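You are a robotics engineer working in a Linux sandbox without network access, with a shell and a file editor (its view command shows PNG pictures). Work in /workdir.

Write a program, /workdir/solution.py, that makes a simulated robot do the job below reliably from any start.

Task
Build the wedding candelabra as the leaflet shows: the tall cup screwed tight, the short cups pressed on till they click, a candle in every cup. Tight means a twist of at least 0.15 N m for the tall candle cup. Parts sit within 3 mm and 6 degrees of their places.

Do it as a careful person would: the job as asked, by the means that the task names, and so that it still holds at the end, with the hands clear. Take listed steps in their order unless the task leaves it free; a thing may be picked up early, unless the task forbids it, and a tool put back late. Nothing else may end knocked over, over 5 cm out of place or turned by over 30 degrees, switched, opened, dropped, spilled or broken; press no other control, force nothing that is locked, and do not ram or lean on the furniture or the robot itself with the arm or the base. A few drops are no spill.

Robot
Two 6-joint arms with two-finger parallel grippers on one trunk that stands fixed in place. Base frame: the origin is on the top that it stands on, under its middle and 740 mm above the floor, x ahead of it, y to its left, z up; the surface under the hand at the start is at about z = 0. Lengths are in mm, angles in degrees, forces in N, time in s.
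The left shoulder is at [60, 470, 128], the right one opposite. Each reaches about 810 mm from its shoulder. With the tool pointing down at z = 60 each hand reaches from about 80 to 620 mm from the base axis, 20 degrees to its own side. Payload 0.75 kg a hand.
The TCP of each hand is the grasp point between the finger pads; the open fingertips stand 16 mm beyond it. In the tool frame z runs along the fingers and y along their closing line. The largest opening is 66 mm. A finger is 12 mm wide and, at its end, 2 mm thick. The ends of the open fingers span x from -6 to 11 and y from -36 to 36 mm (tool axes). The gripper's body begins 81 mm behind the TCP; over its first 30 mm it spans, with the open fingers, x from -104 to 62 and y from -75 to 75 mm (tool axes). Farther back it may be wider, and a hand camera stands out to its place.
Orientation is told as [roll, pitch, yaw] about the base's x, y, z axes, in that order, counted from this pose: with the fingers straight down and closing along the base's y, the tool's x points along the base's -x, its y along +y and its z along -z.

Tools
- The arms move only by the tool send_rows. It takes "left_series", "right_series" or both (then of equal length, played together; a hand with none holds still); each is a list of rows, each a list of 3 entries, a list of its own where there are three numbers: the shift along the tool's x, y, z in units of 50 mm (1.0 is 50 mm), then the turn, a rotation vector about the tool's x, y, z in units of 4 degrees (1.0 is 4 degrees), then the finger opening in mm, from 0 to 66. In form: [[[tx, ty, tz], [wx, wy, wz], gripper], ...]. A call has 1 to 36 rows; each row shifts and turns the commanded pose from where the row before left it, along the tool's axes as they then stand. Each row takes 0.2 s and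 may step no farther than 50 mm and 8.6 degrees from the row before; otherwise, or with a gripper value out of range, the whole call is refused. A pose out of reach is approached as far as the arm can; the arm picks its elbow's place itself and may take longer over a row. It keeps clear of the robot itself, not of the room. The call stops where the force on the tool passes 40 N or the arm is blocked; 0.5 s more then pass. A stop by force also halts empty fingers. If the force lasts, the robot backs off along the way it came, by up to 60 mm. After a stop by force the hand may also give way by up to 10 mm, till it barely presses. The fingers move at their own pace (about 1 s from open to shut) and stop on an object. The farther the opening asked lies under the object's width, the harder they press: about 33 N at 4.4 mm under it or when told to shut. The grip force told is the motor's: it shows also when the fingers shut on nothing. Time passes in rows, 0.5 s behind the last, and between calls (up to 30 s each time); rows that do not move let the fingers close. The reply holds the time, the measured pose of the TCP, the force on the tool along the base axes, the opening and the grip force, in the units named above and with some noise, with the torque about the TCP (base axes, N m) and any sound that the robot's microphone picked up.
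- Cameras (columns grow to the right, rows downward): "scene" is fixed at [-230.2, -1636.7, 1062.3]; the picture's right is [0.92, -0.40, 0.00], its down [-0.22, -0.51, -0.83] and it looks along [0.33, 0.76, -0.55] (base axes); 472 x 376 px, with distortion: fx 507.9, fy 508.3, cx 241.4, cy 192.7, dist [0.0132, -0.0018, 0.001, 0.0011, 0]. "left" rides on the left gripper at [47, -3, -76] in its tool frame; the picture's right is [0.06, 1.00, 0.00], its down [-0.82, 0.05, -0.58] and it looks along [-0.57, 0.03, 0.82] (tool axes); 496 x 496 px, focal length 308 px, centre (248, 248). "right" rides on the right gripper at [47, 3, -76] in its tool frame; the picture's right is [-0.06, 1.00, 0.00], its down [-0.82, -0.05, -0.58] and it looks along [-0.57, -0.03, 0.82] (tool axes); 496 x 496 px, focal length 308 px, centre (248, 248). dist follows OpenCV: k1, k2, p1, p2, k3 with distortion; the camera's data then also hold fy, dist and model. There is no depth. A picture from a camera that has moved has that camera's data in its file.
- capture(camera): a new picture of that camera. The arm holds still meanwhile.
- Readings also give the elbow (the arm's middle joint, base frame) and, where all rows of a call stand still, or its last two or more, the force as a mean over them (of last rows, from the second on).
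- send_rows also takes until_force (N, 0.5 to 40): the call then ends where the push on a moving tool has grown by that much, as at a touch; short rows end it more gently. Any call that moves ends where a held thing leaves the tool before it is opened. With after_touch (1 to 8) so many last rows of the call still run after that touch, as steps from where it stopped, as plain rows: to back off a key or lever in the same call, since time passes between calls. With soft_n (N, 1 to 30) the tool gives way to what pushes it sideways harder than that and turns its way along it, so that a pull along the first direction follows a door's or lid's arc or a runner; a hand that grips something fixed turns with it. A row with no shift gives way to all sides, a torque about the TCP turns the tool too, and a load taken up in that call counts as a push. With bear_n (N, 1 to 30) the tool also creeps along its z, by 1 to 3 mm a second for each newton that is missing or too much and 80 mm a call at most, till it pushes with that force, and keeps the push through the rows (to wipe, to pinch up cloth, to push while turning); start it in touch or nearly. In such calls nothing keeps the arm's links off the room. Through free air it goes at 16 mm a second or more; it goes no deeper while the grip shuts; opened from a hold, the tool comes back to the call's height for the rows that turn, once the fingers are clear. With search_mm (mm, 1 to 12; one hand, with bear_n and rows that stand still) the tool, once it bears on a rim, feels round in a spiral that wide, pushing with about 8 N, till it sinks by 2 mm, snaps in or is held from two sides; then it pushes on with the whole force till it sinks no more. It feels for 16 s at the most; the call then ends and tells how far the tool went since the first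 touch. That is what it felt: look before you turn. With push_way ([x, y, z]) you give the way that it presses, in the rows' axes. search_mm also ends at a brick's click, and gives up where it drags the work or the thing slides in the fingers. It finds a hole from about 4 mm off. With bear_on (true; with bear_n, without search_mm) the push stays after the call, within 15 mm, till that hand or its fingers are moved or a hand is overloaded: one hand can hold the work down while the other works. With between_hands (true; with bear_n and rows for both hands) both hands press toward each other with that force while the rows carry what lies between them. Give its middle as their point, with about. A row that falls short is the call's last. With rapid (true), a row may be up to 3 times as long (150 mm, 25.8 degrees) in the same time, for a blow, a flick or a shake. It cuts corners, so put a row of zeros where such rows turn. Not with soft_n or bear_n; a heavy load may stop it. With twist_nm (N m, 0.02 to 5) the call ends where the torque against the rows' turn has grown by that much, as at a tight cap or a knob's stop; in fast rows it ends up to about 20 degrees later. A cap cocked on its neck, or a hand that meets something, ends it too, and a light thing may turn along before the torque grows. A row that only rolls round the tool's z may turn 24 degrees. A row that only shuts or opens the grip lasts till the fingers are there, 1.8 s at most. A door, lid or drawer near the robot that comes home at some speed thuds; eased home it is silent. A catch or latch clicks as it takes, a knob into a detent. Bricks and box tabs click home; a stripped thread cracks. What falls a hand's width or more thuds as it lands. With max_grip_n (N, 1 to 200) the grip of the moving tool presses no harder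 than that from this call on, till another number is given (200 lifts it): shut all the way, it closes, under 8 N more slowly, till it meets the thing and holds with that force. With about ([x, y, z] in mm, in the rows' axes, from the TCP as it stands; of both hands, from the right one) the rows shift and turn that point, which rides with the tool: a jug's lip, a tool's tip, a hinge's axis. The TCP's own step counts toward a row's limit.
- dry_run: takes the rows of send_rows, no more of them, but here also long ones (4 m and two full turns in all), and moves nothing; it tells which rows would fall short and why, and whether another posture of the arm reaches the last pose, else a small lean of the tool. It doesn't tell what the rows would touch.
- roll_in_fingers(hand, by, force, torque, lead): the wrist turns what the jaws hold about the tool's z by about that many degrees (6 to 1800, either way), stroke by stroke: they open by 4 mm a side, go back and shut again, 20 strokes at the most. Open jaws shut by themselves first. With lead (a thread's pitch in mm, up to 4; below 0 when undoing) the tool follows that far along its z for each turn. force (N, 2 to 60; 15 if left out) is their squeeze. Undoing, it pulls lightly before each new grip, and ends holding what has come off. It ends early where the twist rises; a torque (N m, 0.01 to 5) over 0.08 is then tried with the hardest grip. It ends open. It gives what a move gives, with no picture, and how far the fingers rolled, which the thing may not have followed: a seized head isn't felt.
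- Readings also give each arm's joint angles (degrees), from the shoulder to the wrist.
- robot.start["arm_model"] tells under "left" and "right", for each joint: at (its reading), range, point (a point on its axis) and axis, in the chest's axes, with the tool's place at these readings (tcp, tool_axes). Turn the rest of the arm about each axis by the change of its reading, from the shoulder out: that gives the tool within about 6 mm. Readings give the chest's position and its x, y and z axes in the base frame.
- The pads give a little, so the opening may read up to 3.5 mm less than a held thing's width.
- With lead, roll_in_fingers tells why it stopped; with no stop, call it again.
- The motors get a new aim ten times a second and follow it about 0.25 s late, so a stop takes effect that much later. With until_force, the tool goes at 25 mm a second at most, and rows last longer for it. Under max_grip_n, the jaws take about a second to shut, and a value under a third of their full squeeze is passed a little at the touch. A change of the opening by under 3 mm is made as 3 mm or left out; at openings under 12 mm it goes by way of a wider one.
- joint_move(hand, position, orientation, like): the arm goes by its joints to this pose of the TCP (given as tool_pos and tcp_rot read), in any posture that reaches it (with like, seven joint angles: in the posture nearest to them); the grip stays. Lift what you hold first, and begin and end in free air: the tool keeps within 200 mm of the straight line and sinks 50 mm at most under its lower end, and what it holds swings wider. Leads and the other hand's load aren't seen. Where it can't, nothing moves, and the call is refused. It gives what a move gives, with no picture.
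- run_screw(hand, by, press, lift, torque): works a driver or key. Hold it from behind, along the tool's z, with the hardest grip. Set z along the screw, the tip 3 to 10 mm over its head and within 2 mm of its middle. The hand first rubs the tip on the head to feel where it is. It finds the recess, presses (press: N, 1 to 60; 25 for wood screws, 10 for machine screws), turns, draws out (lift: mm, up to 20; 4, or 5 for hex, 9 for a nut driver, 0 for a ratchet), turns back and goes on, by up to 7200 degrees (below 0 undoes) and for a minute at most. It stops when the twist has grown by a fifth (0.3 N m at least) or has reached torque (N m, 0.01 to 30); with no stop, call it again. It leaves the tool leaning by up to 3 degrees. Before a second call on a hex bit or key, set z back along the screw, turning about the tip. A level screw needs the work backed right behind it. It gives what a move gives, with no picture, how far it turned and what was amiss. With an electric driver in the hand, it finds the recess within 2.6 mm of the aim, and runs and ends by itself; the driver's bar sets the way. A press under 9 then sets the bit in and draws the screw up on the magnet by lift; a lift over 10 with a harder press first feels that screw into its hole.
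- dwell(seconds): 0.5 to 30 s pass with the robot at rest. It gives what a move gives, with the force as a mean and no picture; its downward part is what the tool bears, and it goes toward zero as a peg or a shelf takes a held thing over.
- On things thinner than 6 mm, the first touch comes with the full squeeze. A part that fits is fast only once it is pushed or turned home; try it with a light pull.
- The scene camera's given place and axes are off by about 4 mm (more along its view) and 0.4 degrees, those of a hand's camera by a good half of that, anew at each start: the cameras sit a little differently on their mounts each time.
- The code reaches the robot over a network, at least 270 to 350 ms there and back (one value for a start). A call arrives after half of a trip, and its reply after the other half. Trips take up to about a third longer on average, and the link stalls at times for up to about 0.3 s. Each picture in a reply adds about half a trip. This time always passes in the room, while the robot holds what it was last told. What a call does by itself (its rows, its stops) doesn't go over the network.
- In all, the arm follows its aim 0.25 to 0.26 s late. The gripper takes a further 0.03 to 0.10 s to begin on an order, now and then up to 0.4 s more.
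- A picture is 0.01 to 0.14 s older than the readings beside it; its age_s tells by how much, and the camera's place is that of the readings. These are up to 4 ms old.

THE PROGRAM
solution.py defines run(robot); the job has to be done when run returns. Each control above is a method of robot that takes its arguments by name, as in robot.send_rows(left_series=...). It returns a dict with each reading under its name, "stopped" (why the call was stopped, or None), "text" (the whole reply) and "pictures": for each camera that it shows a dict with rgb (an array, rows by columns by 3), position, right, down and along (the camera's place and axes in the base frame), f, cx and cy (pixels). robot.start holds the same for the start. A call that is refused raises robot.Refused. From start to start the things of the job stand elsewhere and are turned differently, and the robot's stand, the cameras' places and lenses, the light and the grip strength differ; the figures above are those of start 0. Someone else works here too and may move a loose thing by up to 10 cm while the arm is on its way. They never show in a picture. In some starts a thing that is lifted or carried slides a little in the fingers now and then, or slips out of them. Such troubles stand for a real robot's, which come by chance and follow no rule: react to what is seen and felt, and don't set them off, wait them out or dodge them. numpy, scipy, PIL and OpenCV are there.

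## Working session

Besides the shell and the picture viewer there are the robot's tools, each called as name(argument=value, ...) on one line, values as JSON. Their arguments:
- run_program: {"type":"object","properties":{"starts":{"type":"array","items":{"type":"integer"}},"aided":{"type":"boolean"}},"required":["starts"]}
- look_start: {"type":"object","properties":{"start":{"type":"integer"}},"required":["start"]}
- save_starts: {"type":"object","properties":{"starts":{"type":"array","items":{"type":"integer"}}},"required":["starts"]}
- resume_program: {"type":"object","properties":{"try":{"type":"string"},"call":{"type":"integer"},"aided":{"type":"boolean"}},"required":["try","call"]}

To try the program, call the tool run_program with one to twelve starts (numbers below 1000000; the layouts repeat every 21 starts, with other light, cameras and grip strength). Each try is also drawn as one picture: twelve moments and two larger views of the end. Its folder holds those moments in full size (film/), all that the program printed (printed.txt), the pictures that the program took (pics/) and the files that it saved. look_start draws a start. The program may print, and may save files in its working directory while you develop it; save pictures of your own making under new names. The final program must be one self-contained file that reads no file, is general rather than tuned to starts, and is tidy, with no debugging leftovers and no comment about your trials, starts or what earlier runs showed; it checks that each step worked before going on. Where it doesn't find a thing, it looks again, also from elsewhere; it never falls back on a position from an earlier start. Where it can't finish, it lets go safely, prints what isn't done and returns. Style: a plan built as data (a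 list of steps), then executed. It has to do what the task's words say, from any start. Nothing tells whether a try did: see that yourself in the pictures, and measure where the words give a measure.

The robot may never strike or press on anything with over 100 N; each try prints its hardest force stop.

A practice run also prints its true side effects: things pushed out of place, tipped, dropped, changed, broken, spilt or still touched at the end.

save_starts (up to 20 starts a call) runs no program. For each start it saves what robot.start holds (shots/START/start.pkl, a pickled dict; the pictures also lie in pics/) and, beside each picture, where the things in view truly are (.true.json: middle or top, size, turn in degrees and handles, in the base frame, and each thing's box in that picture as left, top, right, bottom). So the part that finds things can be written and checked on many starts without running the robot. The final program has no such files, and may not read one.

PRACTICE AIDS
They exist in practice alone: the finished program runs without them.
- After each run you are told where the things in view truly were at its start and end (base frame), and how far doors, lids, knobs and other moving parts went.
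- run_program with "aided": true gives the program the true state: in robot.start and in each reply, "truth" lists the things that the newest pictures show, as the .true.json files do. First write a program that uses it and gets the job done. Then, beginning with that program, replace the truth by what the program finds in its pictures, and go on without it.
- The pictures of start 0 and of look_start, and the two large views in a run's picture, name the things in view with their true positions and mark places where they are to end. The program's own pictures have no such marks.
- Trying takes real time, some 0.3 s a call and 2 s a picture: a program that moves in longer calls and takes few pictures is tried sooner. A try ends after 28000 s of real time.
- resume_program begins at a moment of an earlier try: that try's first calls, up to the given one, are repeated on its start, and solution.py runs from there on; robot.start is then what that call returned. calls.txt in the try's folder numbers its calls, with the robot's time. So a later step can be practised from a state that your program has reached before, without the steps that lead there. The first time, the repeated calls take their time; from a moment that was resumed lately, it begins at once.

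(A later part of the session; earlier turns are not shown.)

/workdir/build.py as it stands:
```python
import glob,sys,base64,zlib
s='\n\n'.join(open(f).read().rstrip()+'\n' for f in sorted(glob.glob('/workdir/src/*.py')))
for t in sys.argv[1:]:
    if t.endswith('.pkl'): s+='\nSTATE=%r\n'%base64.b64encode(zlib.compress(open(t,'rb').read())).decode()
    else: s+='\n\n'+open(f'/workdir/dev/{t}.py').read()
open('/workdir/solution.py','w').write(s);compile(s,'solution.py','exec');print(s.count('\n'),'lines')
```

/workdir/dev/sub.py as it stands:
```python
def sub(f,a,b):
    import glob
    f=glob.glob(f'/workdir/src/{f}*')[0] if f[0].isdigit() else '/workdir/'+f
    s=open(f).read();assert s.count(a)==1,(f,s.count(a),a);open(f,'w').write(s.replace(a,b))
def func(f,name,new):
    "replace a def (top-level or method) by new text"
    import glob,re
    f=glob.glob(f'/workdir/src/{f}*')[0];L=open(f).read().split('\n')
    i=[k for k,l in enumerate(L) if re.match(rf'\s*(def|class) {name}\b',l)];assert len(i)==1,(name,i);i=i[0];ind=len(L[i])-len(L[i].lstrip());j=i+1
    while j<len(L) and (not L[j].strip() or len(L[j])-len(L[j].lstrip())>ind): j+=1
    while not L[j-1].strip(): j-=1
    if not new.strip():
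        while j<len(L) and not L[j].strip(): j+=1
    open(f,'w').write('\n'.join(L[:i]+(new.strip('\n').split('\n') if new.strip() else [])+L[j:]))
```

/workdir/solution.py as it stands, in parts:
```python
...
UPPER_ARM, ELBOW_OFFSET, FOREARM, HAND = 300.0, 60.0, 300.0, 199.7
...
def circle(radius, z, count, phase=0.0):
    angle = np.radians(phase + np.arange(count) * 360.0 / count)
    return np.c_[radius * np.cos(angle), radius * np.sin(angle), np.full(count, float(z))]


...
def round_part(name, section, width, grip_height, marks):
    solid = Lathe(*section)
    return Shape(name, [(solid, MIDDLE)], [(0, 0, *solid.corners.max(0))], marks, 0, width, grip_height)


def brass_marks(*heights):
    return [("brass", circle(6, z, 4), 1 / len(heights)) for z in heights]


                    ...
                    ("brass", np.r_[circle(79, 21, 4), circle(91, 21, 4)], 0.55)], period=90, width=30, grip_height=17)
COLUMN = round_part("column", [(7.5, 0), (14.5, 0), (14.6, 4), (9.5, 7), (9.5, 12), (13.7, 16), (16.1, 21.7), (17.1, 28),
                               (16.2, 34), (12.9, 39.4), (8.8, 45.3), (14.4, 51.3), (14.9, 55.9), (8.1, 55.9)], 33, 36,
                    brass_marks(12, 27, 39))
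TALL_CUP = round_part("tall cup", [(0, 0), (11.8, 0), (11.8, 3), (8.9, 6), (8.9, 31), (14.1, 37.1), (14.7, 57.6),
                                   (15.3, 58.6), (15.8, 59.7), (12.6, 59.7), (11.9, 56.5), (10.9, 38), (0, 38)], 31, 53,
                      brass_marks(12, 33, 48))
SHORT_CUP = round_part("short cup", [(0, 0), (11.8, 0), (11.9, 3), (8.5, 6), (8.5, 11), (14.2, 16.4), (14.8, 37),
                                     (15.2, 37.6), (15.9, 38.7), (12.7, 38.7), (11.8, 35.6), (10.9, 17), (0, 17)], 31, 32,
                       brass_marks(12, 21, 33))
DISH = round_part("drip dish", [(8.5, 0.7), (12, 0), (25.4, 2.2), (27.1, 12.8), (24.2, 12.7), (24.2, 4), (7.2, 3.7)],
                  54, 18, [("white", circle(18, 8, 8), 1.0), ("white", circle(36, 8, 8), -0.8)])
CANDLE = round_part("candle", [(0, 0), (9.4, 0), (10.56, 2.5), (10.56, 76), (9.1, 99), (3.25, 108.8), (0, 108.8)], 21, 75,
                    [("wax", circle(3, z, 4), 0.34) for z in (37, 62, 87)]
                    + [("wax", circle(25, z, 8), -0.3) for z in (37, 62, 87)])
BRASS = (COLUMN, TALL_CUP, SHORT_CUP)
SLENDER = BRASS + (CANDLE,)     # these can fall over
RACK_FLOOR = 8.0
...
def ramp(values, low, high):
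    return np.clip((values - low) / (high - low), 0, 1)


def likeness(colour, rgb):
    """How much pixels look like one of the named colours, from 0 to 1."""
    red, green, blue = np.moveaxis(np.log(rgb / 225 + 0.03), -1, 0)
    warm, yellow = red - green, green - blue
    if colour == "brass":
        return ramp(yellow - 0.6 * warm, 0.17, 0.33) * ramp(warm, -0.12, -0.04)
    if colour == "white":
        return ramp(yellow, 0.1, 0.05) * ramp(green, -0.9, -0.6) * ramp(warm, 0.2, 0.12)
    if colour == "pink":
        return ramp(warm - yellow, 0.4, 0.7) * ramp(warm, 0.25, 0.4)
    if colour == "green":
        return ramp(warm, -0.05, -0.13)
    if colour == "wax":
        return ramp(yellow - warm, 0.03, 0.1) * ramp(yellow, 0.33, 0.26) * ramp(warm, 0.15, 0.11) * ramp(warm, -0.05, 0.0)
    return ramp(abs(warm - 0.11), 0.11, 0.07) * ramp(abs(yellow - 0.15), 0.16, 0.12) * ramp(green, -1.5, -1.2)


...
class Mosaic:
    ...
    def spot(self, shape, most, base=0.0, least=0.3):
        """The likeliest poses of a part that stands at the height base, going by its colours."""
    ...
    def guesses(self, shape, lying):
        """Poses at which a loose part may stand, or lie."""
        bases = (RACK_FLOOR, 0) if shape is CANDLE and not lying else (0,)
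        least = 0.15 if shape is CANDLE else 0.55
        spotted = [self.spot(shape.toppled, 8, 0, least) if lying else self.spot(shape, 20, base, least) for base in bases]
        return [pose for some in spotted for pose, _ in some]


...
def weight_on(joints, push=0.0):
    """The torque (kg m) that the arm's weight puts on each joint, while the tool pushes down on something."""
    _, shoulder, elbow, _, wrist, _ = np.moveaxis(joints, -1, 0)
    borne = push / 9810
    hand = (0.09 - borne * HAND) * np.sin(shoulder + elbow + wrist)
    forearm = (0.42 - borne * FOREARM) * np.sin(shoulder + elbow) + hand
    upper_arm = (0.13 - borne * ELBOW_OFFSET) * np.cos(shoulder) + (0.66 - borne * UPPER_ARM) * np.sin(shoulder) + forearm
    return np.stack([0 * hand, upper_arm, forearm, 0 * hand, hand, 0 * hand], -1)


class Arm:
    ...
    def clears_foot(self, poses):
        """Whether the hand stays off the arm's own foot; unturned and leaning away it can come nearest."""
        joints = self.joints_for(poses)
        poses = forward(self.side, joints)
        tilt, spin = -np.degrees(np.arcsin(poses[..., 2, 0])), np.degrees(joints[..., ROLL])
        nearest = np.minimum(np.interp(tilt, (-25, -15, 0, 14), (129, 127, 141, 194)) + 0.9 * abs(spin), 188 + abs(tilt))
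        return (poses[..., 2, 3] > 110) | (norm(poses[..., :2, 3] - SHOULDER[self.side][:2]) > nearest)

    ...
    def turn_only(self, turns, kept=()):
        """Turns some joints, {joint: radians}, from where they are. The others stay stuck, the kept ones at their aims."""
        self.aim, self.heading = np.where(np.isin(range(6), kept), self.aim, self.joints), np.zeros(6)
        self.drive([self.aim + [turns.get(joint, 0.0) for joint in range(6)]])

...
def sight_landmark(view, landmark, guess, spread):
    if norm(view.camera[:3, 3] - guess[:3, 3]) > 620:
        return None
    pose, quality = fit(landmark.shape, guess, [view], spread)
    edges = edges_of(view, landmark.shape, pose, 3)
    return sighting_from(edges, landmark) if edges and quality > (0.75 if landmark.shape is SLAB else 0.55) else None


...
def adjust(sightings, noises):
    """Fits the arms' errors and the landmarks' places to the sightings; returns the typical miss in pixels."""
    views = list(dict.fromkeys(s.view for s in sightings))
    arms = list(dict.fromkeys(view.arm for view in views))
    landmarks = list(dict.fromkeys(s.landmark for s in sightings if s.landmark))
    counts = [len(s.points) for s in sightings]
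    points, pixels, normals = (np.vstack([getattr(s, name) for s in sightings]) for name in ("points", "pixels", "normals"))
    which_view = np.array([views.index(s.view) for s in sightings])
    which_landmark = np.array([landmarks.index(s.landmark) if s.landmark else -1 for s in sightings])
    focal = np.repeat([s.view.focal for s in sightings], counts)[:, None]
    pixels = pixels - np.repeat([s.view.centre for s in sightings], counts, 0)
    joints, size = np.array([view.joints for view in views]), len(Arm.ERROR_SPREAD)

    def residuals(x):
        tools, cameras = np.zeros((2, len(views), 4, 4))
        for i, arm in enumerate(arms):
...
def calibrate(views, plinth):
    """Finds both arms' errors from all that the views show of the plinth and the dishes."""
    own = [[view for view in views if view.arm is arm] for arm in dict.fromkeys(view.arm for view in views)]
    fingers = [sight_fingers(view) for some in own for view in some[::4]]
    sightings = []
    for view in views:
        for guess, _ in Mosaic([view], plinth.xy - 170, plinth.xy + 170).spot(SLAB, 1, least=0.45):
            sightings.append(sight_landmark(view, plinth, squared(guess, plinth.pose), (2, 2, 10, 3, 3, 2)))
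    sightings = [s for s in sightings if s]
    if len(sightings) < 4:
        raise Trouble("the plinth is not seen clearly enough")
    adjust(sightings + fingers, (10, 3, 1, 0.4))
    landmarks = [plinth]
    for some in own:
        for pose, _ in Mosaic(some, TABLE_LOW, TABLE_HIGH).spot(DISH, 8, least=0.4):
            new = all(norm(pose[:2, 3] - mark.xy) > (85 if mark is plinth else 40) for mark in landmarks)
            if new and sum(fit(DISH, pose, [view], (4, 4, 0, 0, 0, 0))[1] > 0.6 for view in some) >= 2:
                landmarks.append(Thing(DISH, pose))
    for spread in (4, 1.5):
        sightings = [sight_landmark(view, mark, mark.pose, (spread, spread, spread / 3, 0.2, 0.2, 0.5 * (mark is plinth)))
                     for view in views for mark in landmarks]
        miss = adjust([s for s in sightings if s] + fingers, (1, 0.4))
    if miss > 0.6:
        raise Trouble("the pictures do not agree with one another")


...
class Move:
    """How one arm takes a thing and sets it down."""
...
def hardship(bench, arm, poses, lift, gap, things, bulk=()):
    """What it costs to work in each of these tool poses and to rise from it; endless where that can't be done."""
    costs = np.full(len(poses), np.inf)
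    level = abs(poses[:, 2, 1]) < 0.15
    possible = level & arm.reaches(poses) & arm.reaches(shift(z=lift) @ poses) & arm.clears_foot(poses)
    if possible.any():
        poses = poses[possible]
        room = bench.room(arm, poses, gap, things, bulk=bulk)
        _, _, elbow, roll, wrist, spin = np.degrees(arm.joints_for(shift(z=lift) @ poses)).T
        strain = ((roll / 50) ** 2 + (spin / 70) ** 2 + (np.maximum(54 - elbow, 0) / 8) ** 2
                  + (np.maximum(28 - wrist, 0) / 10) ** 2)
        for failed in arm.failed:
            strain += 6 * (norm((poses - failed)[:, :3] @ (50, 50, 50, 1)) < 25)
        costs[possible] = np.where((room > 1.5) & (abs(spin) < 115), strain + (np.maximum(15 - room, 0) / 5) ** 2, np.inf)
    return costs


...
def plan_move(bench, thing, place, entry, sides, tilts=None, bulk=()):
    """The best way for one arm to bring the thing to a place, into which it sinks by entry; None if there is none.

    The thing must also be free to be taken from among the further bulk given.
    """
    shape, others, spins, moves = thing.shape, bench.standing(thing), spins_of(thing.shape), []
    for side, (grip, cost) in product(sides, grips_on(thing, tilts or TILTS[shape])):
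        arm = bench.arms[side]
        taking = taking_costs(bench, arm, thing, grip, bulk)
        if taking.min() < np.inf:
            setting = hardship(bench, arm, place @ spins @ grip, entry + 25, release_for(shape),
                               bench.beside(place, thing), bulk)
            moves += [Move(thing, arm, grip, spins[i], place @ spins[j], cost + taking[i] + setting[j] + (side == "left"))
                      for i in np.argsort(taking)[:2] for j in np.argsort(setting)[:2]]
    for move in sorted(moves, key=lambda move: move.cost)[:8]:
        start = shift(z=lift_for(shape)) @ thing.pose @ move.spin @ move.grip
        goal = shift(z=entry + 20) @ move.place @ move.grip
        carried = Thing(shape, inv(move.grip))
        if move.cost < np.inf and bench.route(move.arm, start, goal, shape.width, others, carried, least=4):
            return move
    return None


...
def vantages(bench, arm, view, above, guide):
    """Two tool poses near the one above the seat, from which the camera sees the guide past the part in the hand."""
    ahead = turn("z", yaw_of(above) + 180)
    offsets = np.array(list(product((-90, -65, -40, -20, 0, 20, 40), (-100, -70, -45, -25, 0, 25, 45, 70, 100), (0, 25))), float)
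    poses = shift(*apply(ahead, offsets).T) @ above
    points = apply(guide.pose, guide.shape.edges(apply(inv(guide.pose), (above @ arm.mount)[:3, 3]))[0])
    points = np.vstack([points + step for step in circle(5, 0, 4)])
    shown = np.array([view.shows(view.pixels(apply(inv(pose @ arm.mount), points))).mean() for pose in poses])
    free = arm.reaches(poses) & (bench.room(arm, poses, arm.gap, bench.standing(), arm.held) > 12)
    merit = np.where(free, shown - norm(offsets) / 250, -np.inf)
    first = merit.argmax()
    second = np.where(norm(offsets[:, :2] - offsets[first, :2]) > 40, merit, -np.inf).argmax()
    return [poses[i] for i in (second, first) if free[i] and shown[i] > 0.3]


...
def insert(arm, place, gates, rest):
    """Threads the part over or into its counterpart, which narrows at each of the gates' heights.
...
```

```bash
cd /workdir && python3 - <<'EOF'
import sys;sys.path.insert(0,'dev')
from sub import *
sub('20','''COLUMN = round_part("column", [(7.5, 0), (14.5, 0), (14.6, 4), (9.5, 7), (9.5, 12), (13.7, 16), (16.1, 21.7), (17.1, 28),
                               (16.2, 34), (12.9, 39.4), (8.8, 45.3), (14.4, 51.3), (14.9, 55.9), (8.1, 55.9)], 33, 36,
                    brass_marks(12, 27, 39))
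TALL_CUP = round_part("tall cup", [(0, 0), (11.8, 0), (11.8, 3), (8.9, 6), (8.9, 31), (14.1, 37.1), (14.7, 57.6),
                                   (15.3, 58.6), (15.8, 59.7), (12.6, 59.7), (11.9, 56.5), (10.9, 38), (0, 38)], 31, 53,
                      brass_marks(12, 33, 48))
SHORT_CUP = round_part("short cup", [(0, 0), (11.8, 0), (11.9, 3), (8.5, 6), (8.5, 11), (14.2, 16.4), (14.8, 37),
                                     (15.2, 37.6), (15.9, 38.7), (12.7, 38.7), (11.8, 35.6), (10.9, 17), (0, 17)], 31, 32,
                       brass_marks(12, 21, 33))
DISH = round_part("drip dish", [(8.5, 0.7), (12, 0), (25.4, 2.2), (27.1, 12.8), (24.2, 12.7), (24.2, 4), (7.2, 3.7)],
                  54, 18, [("white", circle(18, 8, 8), 1.0), ("white", circle(36, 8, 8), -0.8)])
CANDLE = round_part("candle", [(0, 0), (9.4, 0), (10.56, 2.5), (10.56, 76), (9.1, 99), (3.25, 108.8), (0, 108.8)], 21, 75,
                    [("wax", circle(3, z, 4), 0.34) for z in (37, 62, 87)]
                    + [("wax", circle(25, z, 8), -0.3) for z in (37, 62, 87)])
''','''COLUMN = round_part("column", [(7.5, 0), (14.5, 0), (14.6, 4), (9.5, 7), (9.5, 12), (13.7, 16), (16.1, 21.7),
                               (17.1, 28), (16.2, 34), (12.9, 39.4), (8.8, 45.3), (14.4, 51.3), (14.9, 55.9),
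                               (8.1, 55.9)],
                    width=33, grip_height=36, marks=brass_marks(12, 27, 39))
TALL_CUP = round_part("tall cup", [(0, 0), (11.8, 0), (11.8, 3), (8.9, 6), (8.9, 31), (14.1, 37.1), (14.7, 57.6),
                                   (15.3, 58.6), (15.8, 59.7), (12.6, 59.7), (11.9, 56.5), (10.9, 38), (0, 38)],
                      width=31, grip_height=53, marks=brass_marks(12, 33, 48))
SHORT_CUP = round_part("short cup", [(0, 0), (11.8, 0), (11.9, 3), (8.5, 6), (8.5, 11), (14.2, 16.4), (14.8, 37),
                                     (15.2, 37.6), (15.9, 38.7), (12.7, 38.7), (11.8, 35.6), (10.9, 17), (0, 17)],
                       width=31, grip_height=32, marks=brass_marks(12, 21, 33))
DISH = round_part("drip dish", [(8.5, 0.7), (12, 0), (25.4, 2.2), (27.1, 12.8), (24.2, 12.7), (24.2, 4), (7.2, 3.7)],
                  width=54, grip_height=18, marks=[("white", circle(18, 8, 8), 1.0), ("white", circle(36, 8, 8), -0.8)])
CANDLE = round_part("candle", [(0, 0), (9.4, 0), (10.56, 2.5), (10.56, 76), (9.1, 99), (3.25, 108.8), (0, 108.8)],
                    width=21, grip_height=75, marks=[("wax", circle(3, z, 4), 0.34) for z in (37, 62, 87)]
                    + [("wax", circle(25, z, 8), -0.3) for z in (37, 62, 87)])
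''')
sub('30','''        return ramp(yellow - warm, 0.03, 0.1) * ramp(yellow, 0.33, 0.26) * ramp(warm, 0.15, 0.11) * ramp(warm, -0.05, 0.0)
''','''        return ramp(yellow - warm, 0.03, 0.1) * ramp(yellow, 0.33, 0.26) * ramp(warm, 0.15, 0.11) * ramp(warm, -0.05, 0)
''')
sub('30','''    """How much pixels look like one of the named colours, from 0 to 1."""''','''    """How much pixels look like brass, white, pink, green, wax or wood, from 0 to 1."""''')
sub('30','''        bases = (RACK_FLOOR, 0) if shape is CANDLE and not lying else (0,)
        least = 0.15 if shape is CANDLE else 0.55
        spotted = [self.spot(shape.toppled, 8, 0, least) if lying else self.spot(shape, 20, base, least) for base in bases]
        return [pose for some in spotted for pose, _ in some]
''','''        bases, least = ((RACK_FLOOR, 0), 0.15) if shape is CANDLE else ((0,), 0.55)
        if lying:
            return [pose for pose, _ in self.spot(shape.toppled, 8, 0, least)]
        return [pose for base in bases for pose, _ in self.spot(shape, 20, base, least)]
''')
sub('40','''    upper_arm = (0.13 - borne * ELBOW_OFFSET) * np.cos(shoulder) + (0.66 - borne * UPPER_ARM) * np.sin(shoulder) + forearm
''','''    upper_arm = ((0.13 - borne * ELBOW_OFFSET) * np.cos(shoulder) + (0.66 - borne * UPPER_ARM) * np.sin(shoulder)
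                 + forearm)
''')
sub('40','''        nearest = np.minimum(np.interp(tilt, (-25, -15, 0, 14), (129, 127, 141, 194)) + 0.9 * abs(spin), 188 + abs(tilt))
''','''        unturned = np.interp(tilt, (-25, -15, 0, 14), (129, 127, 141, 194))
        nearest = np.minimum(unturned + 0.9 * abs(spin), 188 + abs(tilt))
''')
sub('40','''"""Turns some joints, {joint: radians}, from where they are. The others stay stuck, the kept ones at their aims."""''','''"""Turns some joints, {joint: radians}, from where they are. The others rest; the kept ones keep their aims."""''')
sub('50','''    points, pixels, normals = (np.vstack([getattr(s, name) for s in sightings]) for name in ("points", "pixels", "normals"))
''','''    points, pixels, normals = map(np.vstack, zip(*((s.points, s.pixels, s.normals) for s in sightings)))
''')
sub('50','''    for spread in (4, 1.5):
        sightings = [sight_landmark(view, mark, mark.pose, (spread, spread, spread / 3, 0.2, 0.2, 0.5 * (mark is plinth)))
''','''    for doubt in (4, 1.5):
        sightings = [sight_landmark(view, mark, mark.pose, (doubt, doubt, doubt / 3, 0.2, 0.2, 0.5 * (mark is plinth)))
''')
sub('70','''        costs[possible] = np.where((room > 1.5) & (abs(spin) < 115), strain + (np.maximum(15 - room, 0) / 5) ** 2, np.inf)
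''','''        tightness = (np.maximum(15 - room, 0) / 5) ** 2
        costs[possible] = np.where((room > 1.5) & (abs(spin) < 115), strain + tightness, np.inf)
''')
sub('70','''            moves += [Move(thing, arm, grip, spins[i], place @ spins[j], cost + taking[i] + setting[j] + (side == "left"))
''','''            cost += side == "left"
            moves += [Move(thing, arm, grip, spins[i], place @ spins[j], cost + taking[i] + setting[j])
''')
sub('80','''    offsets = np.array(list(product((-90, -65, -40, -20, 0, 20, 40), (-100, -70, -45, -25, 0, 25, 45, 70, 100), (0, 25))), float)
''','''    forth, aside = (-90, -65, -40, -20, 0, 20, 40), (-100, -70, -45, -25, 0, 25, 45, 70, 100)
    offsets = np.array(list(product(forth, aside, (0, 25))), float)
''')
EOF
awk 'length>120{print FILENAME":"FNR": "length}' src/*.py; python3 build.py; grep -n "#" solution.py | grep -v "# ----" | cut -c1-150
```

```text
1904 lines
219:    solids: list            # (solid, its place in the part)
220:    bulk: list              # (x, y, radius, top): upright cylinders that enclose the part
221:    marks: list = ()        # (colour, points, weight): the colours by which it is spotted
222:    period: float = 0.0     # the turn after which it looks the same; 0 for a round part
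223:    width: float = 0.0      # where the fingers hold it
225:    core: float = np.inf    # seen from close by, only the edges this near its axis are true to the model
317:SLENDER = BRASS + (CANDLE,)     # these can fall over
326:    pose: np.ndarray        # in the base frame; while it is held, in the tool's frame
643:ROW_GRAIN = np.array([0.1, 0.1, 0.1, 0.01, 0.01, 0.01])     # the robot rounds each row to this
645:# how far each joint stays behind its command: under the arm's weight, and for friction
663:    # joint offsets, shift and lean of the foot, shift and turn of the camera, give of shoulder, elbow and wrist
947:# azimuth and radius about the shoulder, and tilt: from there the cameras see the whole work place
952:# yaw, tilt, distance and roll of views round a point
1245:PAD = 3.5       # the middle of the finger pads lies this far along the tool's x
1248:# the tilts at which a part can be held, the best one first
1251:BACKWARD = (-15, -25)       # further tilts, to fetch a part from beside an arm's foot
1252:# tilts from the axis of a part that lies: to set it on its foot, and to lay it elsewhere
1262:    grip: np.ndarray        # the tool's pose in the thing's frame
1263:    spin: np.ndarray        # the turn about its own axis after which the grip applies to it as it lies
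1406:# how a part may shift and turn in the fingers, in the tool's axes: as it is gripped, and when it slides
1408:SINKS, SWINGS = range(-9, 25, 3), (-7, 0, 7, 20)        # how far it may have slid and turned
1409:# where a part that does not go in, or that sticks, is tried next; x points away from the shoulder
1704:    seat: np.ndarray            # where the part belongs, in the plinth's frame
1705:    guides: list                # (shape, height) of what it is aimed at, the coarser one first
1706:    gates: tuple                # the heights above its seat at which the way in narrows
1707:    rest: float = 2.5           # how far above its seat it may come to rest, before it is fastened
1708:    tilts: tuple = None         # the tilts at which it may be held, if not all will do
1710:    secure: Callable = None     # what is done to it before it is let go
1711:    fasten: Callable = None     # and after that
```

```bash
cd /workdir && grep -h -o "heard: .*" runs/03[457]_start*/log.txt | cut -c1-60 | sort | uniq -c; for f in $(grep -l "left the tool" runs/0{23,29,34,35,37}_start*/log.txt); do echo $f; grep -B4 -m2 "left the tool" $f | grep -v "look\|fit" | cut -c1-130 | grep "^#\|^>>" | tail -2;  grep "^!!" $f | cut -c1-90; done; cat dev/tail_drop.py
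```

```text
    141 heard: snap
      1 heard: thud stopped in row 12 (right hand): the held thing l
runs/023_start14/log.txt
#466 r n11 at [ 345.3 -515.3   29.9] miss [-1.6 -1.6 -9.9] F [-0.2  0.5 -0.6] S-0.4 gap 0.0   
#467 r n0 at [ 344.8 -515.3   30.0] miss [-0.5 -0.1  0.1] F [-1.4  0.2 -0.2] S-0.0 gap 0.0   
!! tall cup: the right arm stopped short: stopped in row 9 (right hand): the held thing le
!! far drip dish: the drip dish is not where it was
!! near drip dish: no hand can bring a drip dish to its place
!! near drip dish: no hand can bring a drip dish to its place
!! near drip dish: no hand can bring a drip dish to its place
!! near drip dish: no hand can bring a drip dish to its place
!! near drip dish: no hand can bring a drip dish to its place
!! near drip dish: no hand can bring a drip dish to its place
!! near drip dish: no hand can bring a drip dish to its place
!! Giving up: the near drip dish cannot be put in its place. Not done: near drip dish, far
runs/029_start10/log.txt
#336 r n11 at [ 224.0 -359.5   26.2] miss [ -0.0   0.0 -13.6] F [-0.7 -0.2  2.3] S1.3 gap 0.0   
#337 r n0 at [ 224.0 -359.5   26.2] miss [0.0 0.0 0.0] F [ 0.1 -0.3 -1.1] S-0.7 gap 0.0   
!! crosspiece: the right arm stopped short: stopped in row 8 (right hand): the held thing 
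runs/029_start21/log.txt
#377 r n36 at [ 134.9 -654.3   64.5] miss [ 166.3 -335.1 -101.5] F [-1.1  1.6 -0.4] S-0.5 gap 0.0   
#378 r n0 at [ 134.5 -654.4   64.6] miss [-0.0 -0.4  0.1] F [-0.6  0.2 -0.1] S0.4 gap 0.0   
!! tall cup: the right arm stopped short: stopped in row 13 (right hand): the held thing l
!! tall cup: no hand can bring a tall cup to its place
!! tall cup: no hand can bring a tall cup to its place
!! tall cup: no hand can bring a tall cup to its place
!! tall cup: no hand can bring a tall cup to its place
!! tall cup: no hand can bring a tall cup to its place
!! tall cup: no hand can bring a tall cup to its place
!! Giving up: the tall cup cannot be put in its place. Not done: tall cup, far drip dish, 
runs/034_start35/log.txt
#528 r n34 at [ 409.4 -416.6   79.8] miss [ -40.4 -310.1  -86.2] F [-0.4 -0.5  0.5] S0.3 gap 0.0   
#529 r n0 at [ 409.4 -416.6   79.8] miss [0.0 0.0 0.0] F [-1.1  0.3 -0.3] S-0.1 gap 0.0   
!! crosspiece: the short cup is not where it was
!! crosspiece: the hand meets something on its way down
!! tall cup: the right arm stopped short: stopped in row 13 (right hand): the held thing l
!! tall cup: no hand can bring a tall cup to its place
runs/034_start44/log.txt
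#200 r n28 at [ 386.0 -247.9  107.0] miss [   3.8 -109.0  -34.0] F [-1.5 -0.1 -0.9] S-0.7 gap 0.0   
#201 r n0 at [ 385.9 -247.9  107.1] miss [-0.1  0.1  0.1] F [2.7 0.5 1.1] S0.6 gap 0.0   
!! column: the right arm stopped short: stopped in row 17 (right hand): the held thing lef
!! middle candle: the right arm finds no clear way
!! middle candle: the candle sticks 16 mm above its place
runs/034_start46/log.txt
#283 r n11 at [ 269.4 -316.0   31.1] miss [ 0.5  0.9 -7.7] F [-0.5 -0.4 -1.3] S-0.9 gap 0.0   
#284 r n0 at [ 269.7 -316.3   31.1] miss [-0.0 -0.4  0.0] F [ 0.1 -0.8 -0.1] S-0.5 gap 0.0   
!! crosspiece: the right arm stopped short: stopped in row 9 (right hand): the held thing 
runs/035_start56/log.txt
#374 r n23 at [ 303.5 -255.0  135.6] miss [-155.0  -88.7  -30.4] F [-1.1 -0.6 -1.2] S-0.8 gap 0.0   
#375 r n0 at [ 303.3 -254.8  135.6] miss [-0.0  0.3  0.0] F [0.4 0.6 0.2] S0.1 gap 0.0   
!! crosspiece: the right arm stopped short: stopped in row 12 (right hand): the held thing
runs/037_start61/log.txt
#746 r n26 at [ 255.6 -173.6  111.7] miss [116.8 177.0 -65.3] F [-0.2  0.8  0.6] S0.4 gap 0.0   
#747 r n0 at [ 255.6 -173.6  111.8] miss [-0.0  0.0  0.1] F [-1.8  0.8 -0.4] S-0.2 gap 0.0   
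!! far short cup: the short cup is not where it was
!! right short cup: the right arm stopped short: stopped in row 5 (right hand): the held t
DROPS={'candle':[1,3,5,7]};COUNT={};_take=take
def take(b,m):
    lying=m.thing.lies;_take(b,m);a=m.arm;n=m.thing.shape.name
    if lying: return
    COUNT[n]=COUNT.get(n,0)+1
    if COUNT[n] in DROPS.get(n,()):
        r=np.random.default_rng(DEV.calls);rise(a,r.uniform(1,15));v=r.uniform(0,12);w=r.uniform(2,5)
        for _ in range(50):
            c=shift(*a.goal[:3,3]);az=turn('z',r.uniform(0,360));P=[shift(*(az[:3,0]*v*k))@c@az@turn('y',-w*k)@inv(az)@inv(c)@a.goal for k in range(1,7)]
            if a.reaches(np.array(P)).all() and a.clears_foot(np.array(P)).all() and az[1,0]*(a.goal[1,3]+200)<0 and b.room(a,np.array(P),a.gap+15,b.standing(),a.held).min()>4: break
        else: say('no drop');return
        say('FORCED DROP',n);a.follow(P[:4]);a.opening=m.thing.shape.width+15
        try: a.follow(P[4:]+[P[-1]]*2)
        finally: a.opening=0
        raise Trouble('forced drop')
```

```bash
cd /workdir && python3 build.py && cp -r src bak/src_038 && cp solution.py bak/solution_038.py && tail -22 solution.py
```

```text
1904 lines
      for name, end in ARMS.items()],
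    *[Step(f"{name} candle", CANDLE, end @ shift(z=z + cup.height - 22), [(cup, z)], (22,), rest=6)
      for name, end, cup, z in CUPS],
]


def run(robot):
    bench, steps = Bench(robot), list(PLAN)
    try:
        look_round(bench)
        while steps:
            carry_out(bench, steps[0])
            steps.pop(0)
    except Trouble as trouble:
        print(f"Giving up: {trouble}. Not done: {', '.join(step.name for step in steps)}.")
        with suppress(Trouble):
            back_off(bench)
            if bench.holder:
                put_aside(bench, bench.holder)
    for arm in bench.arms.values():
        with suppress(Trouble):
            bench.park(arm)
```

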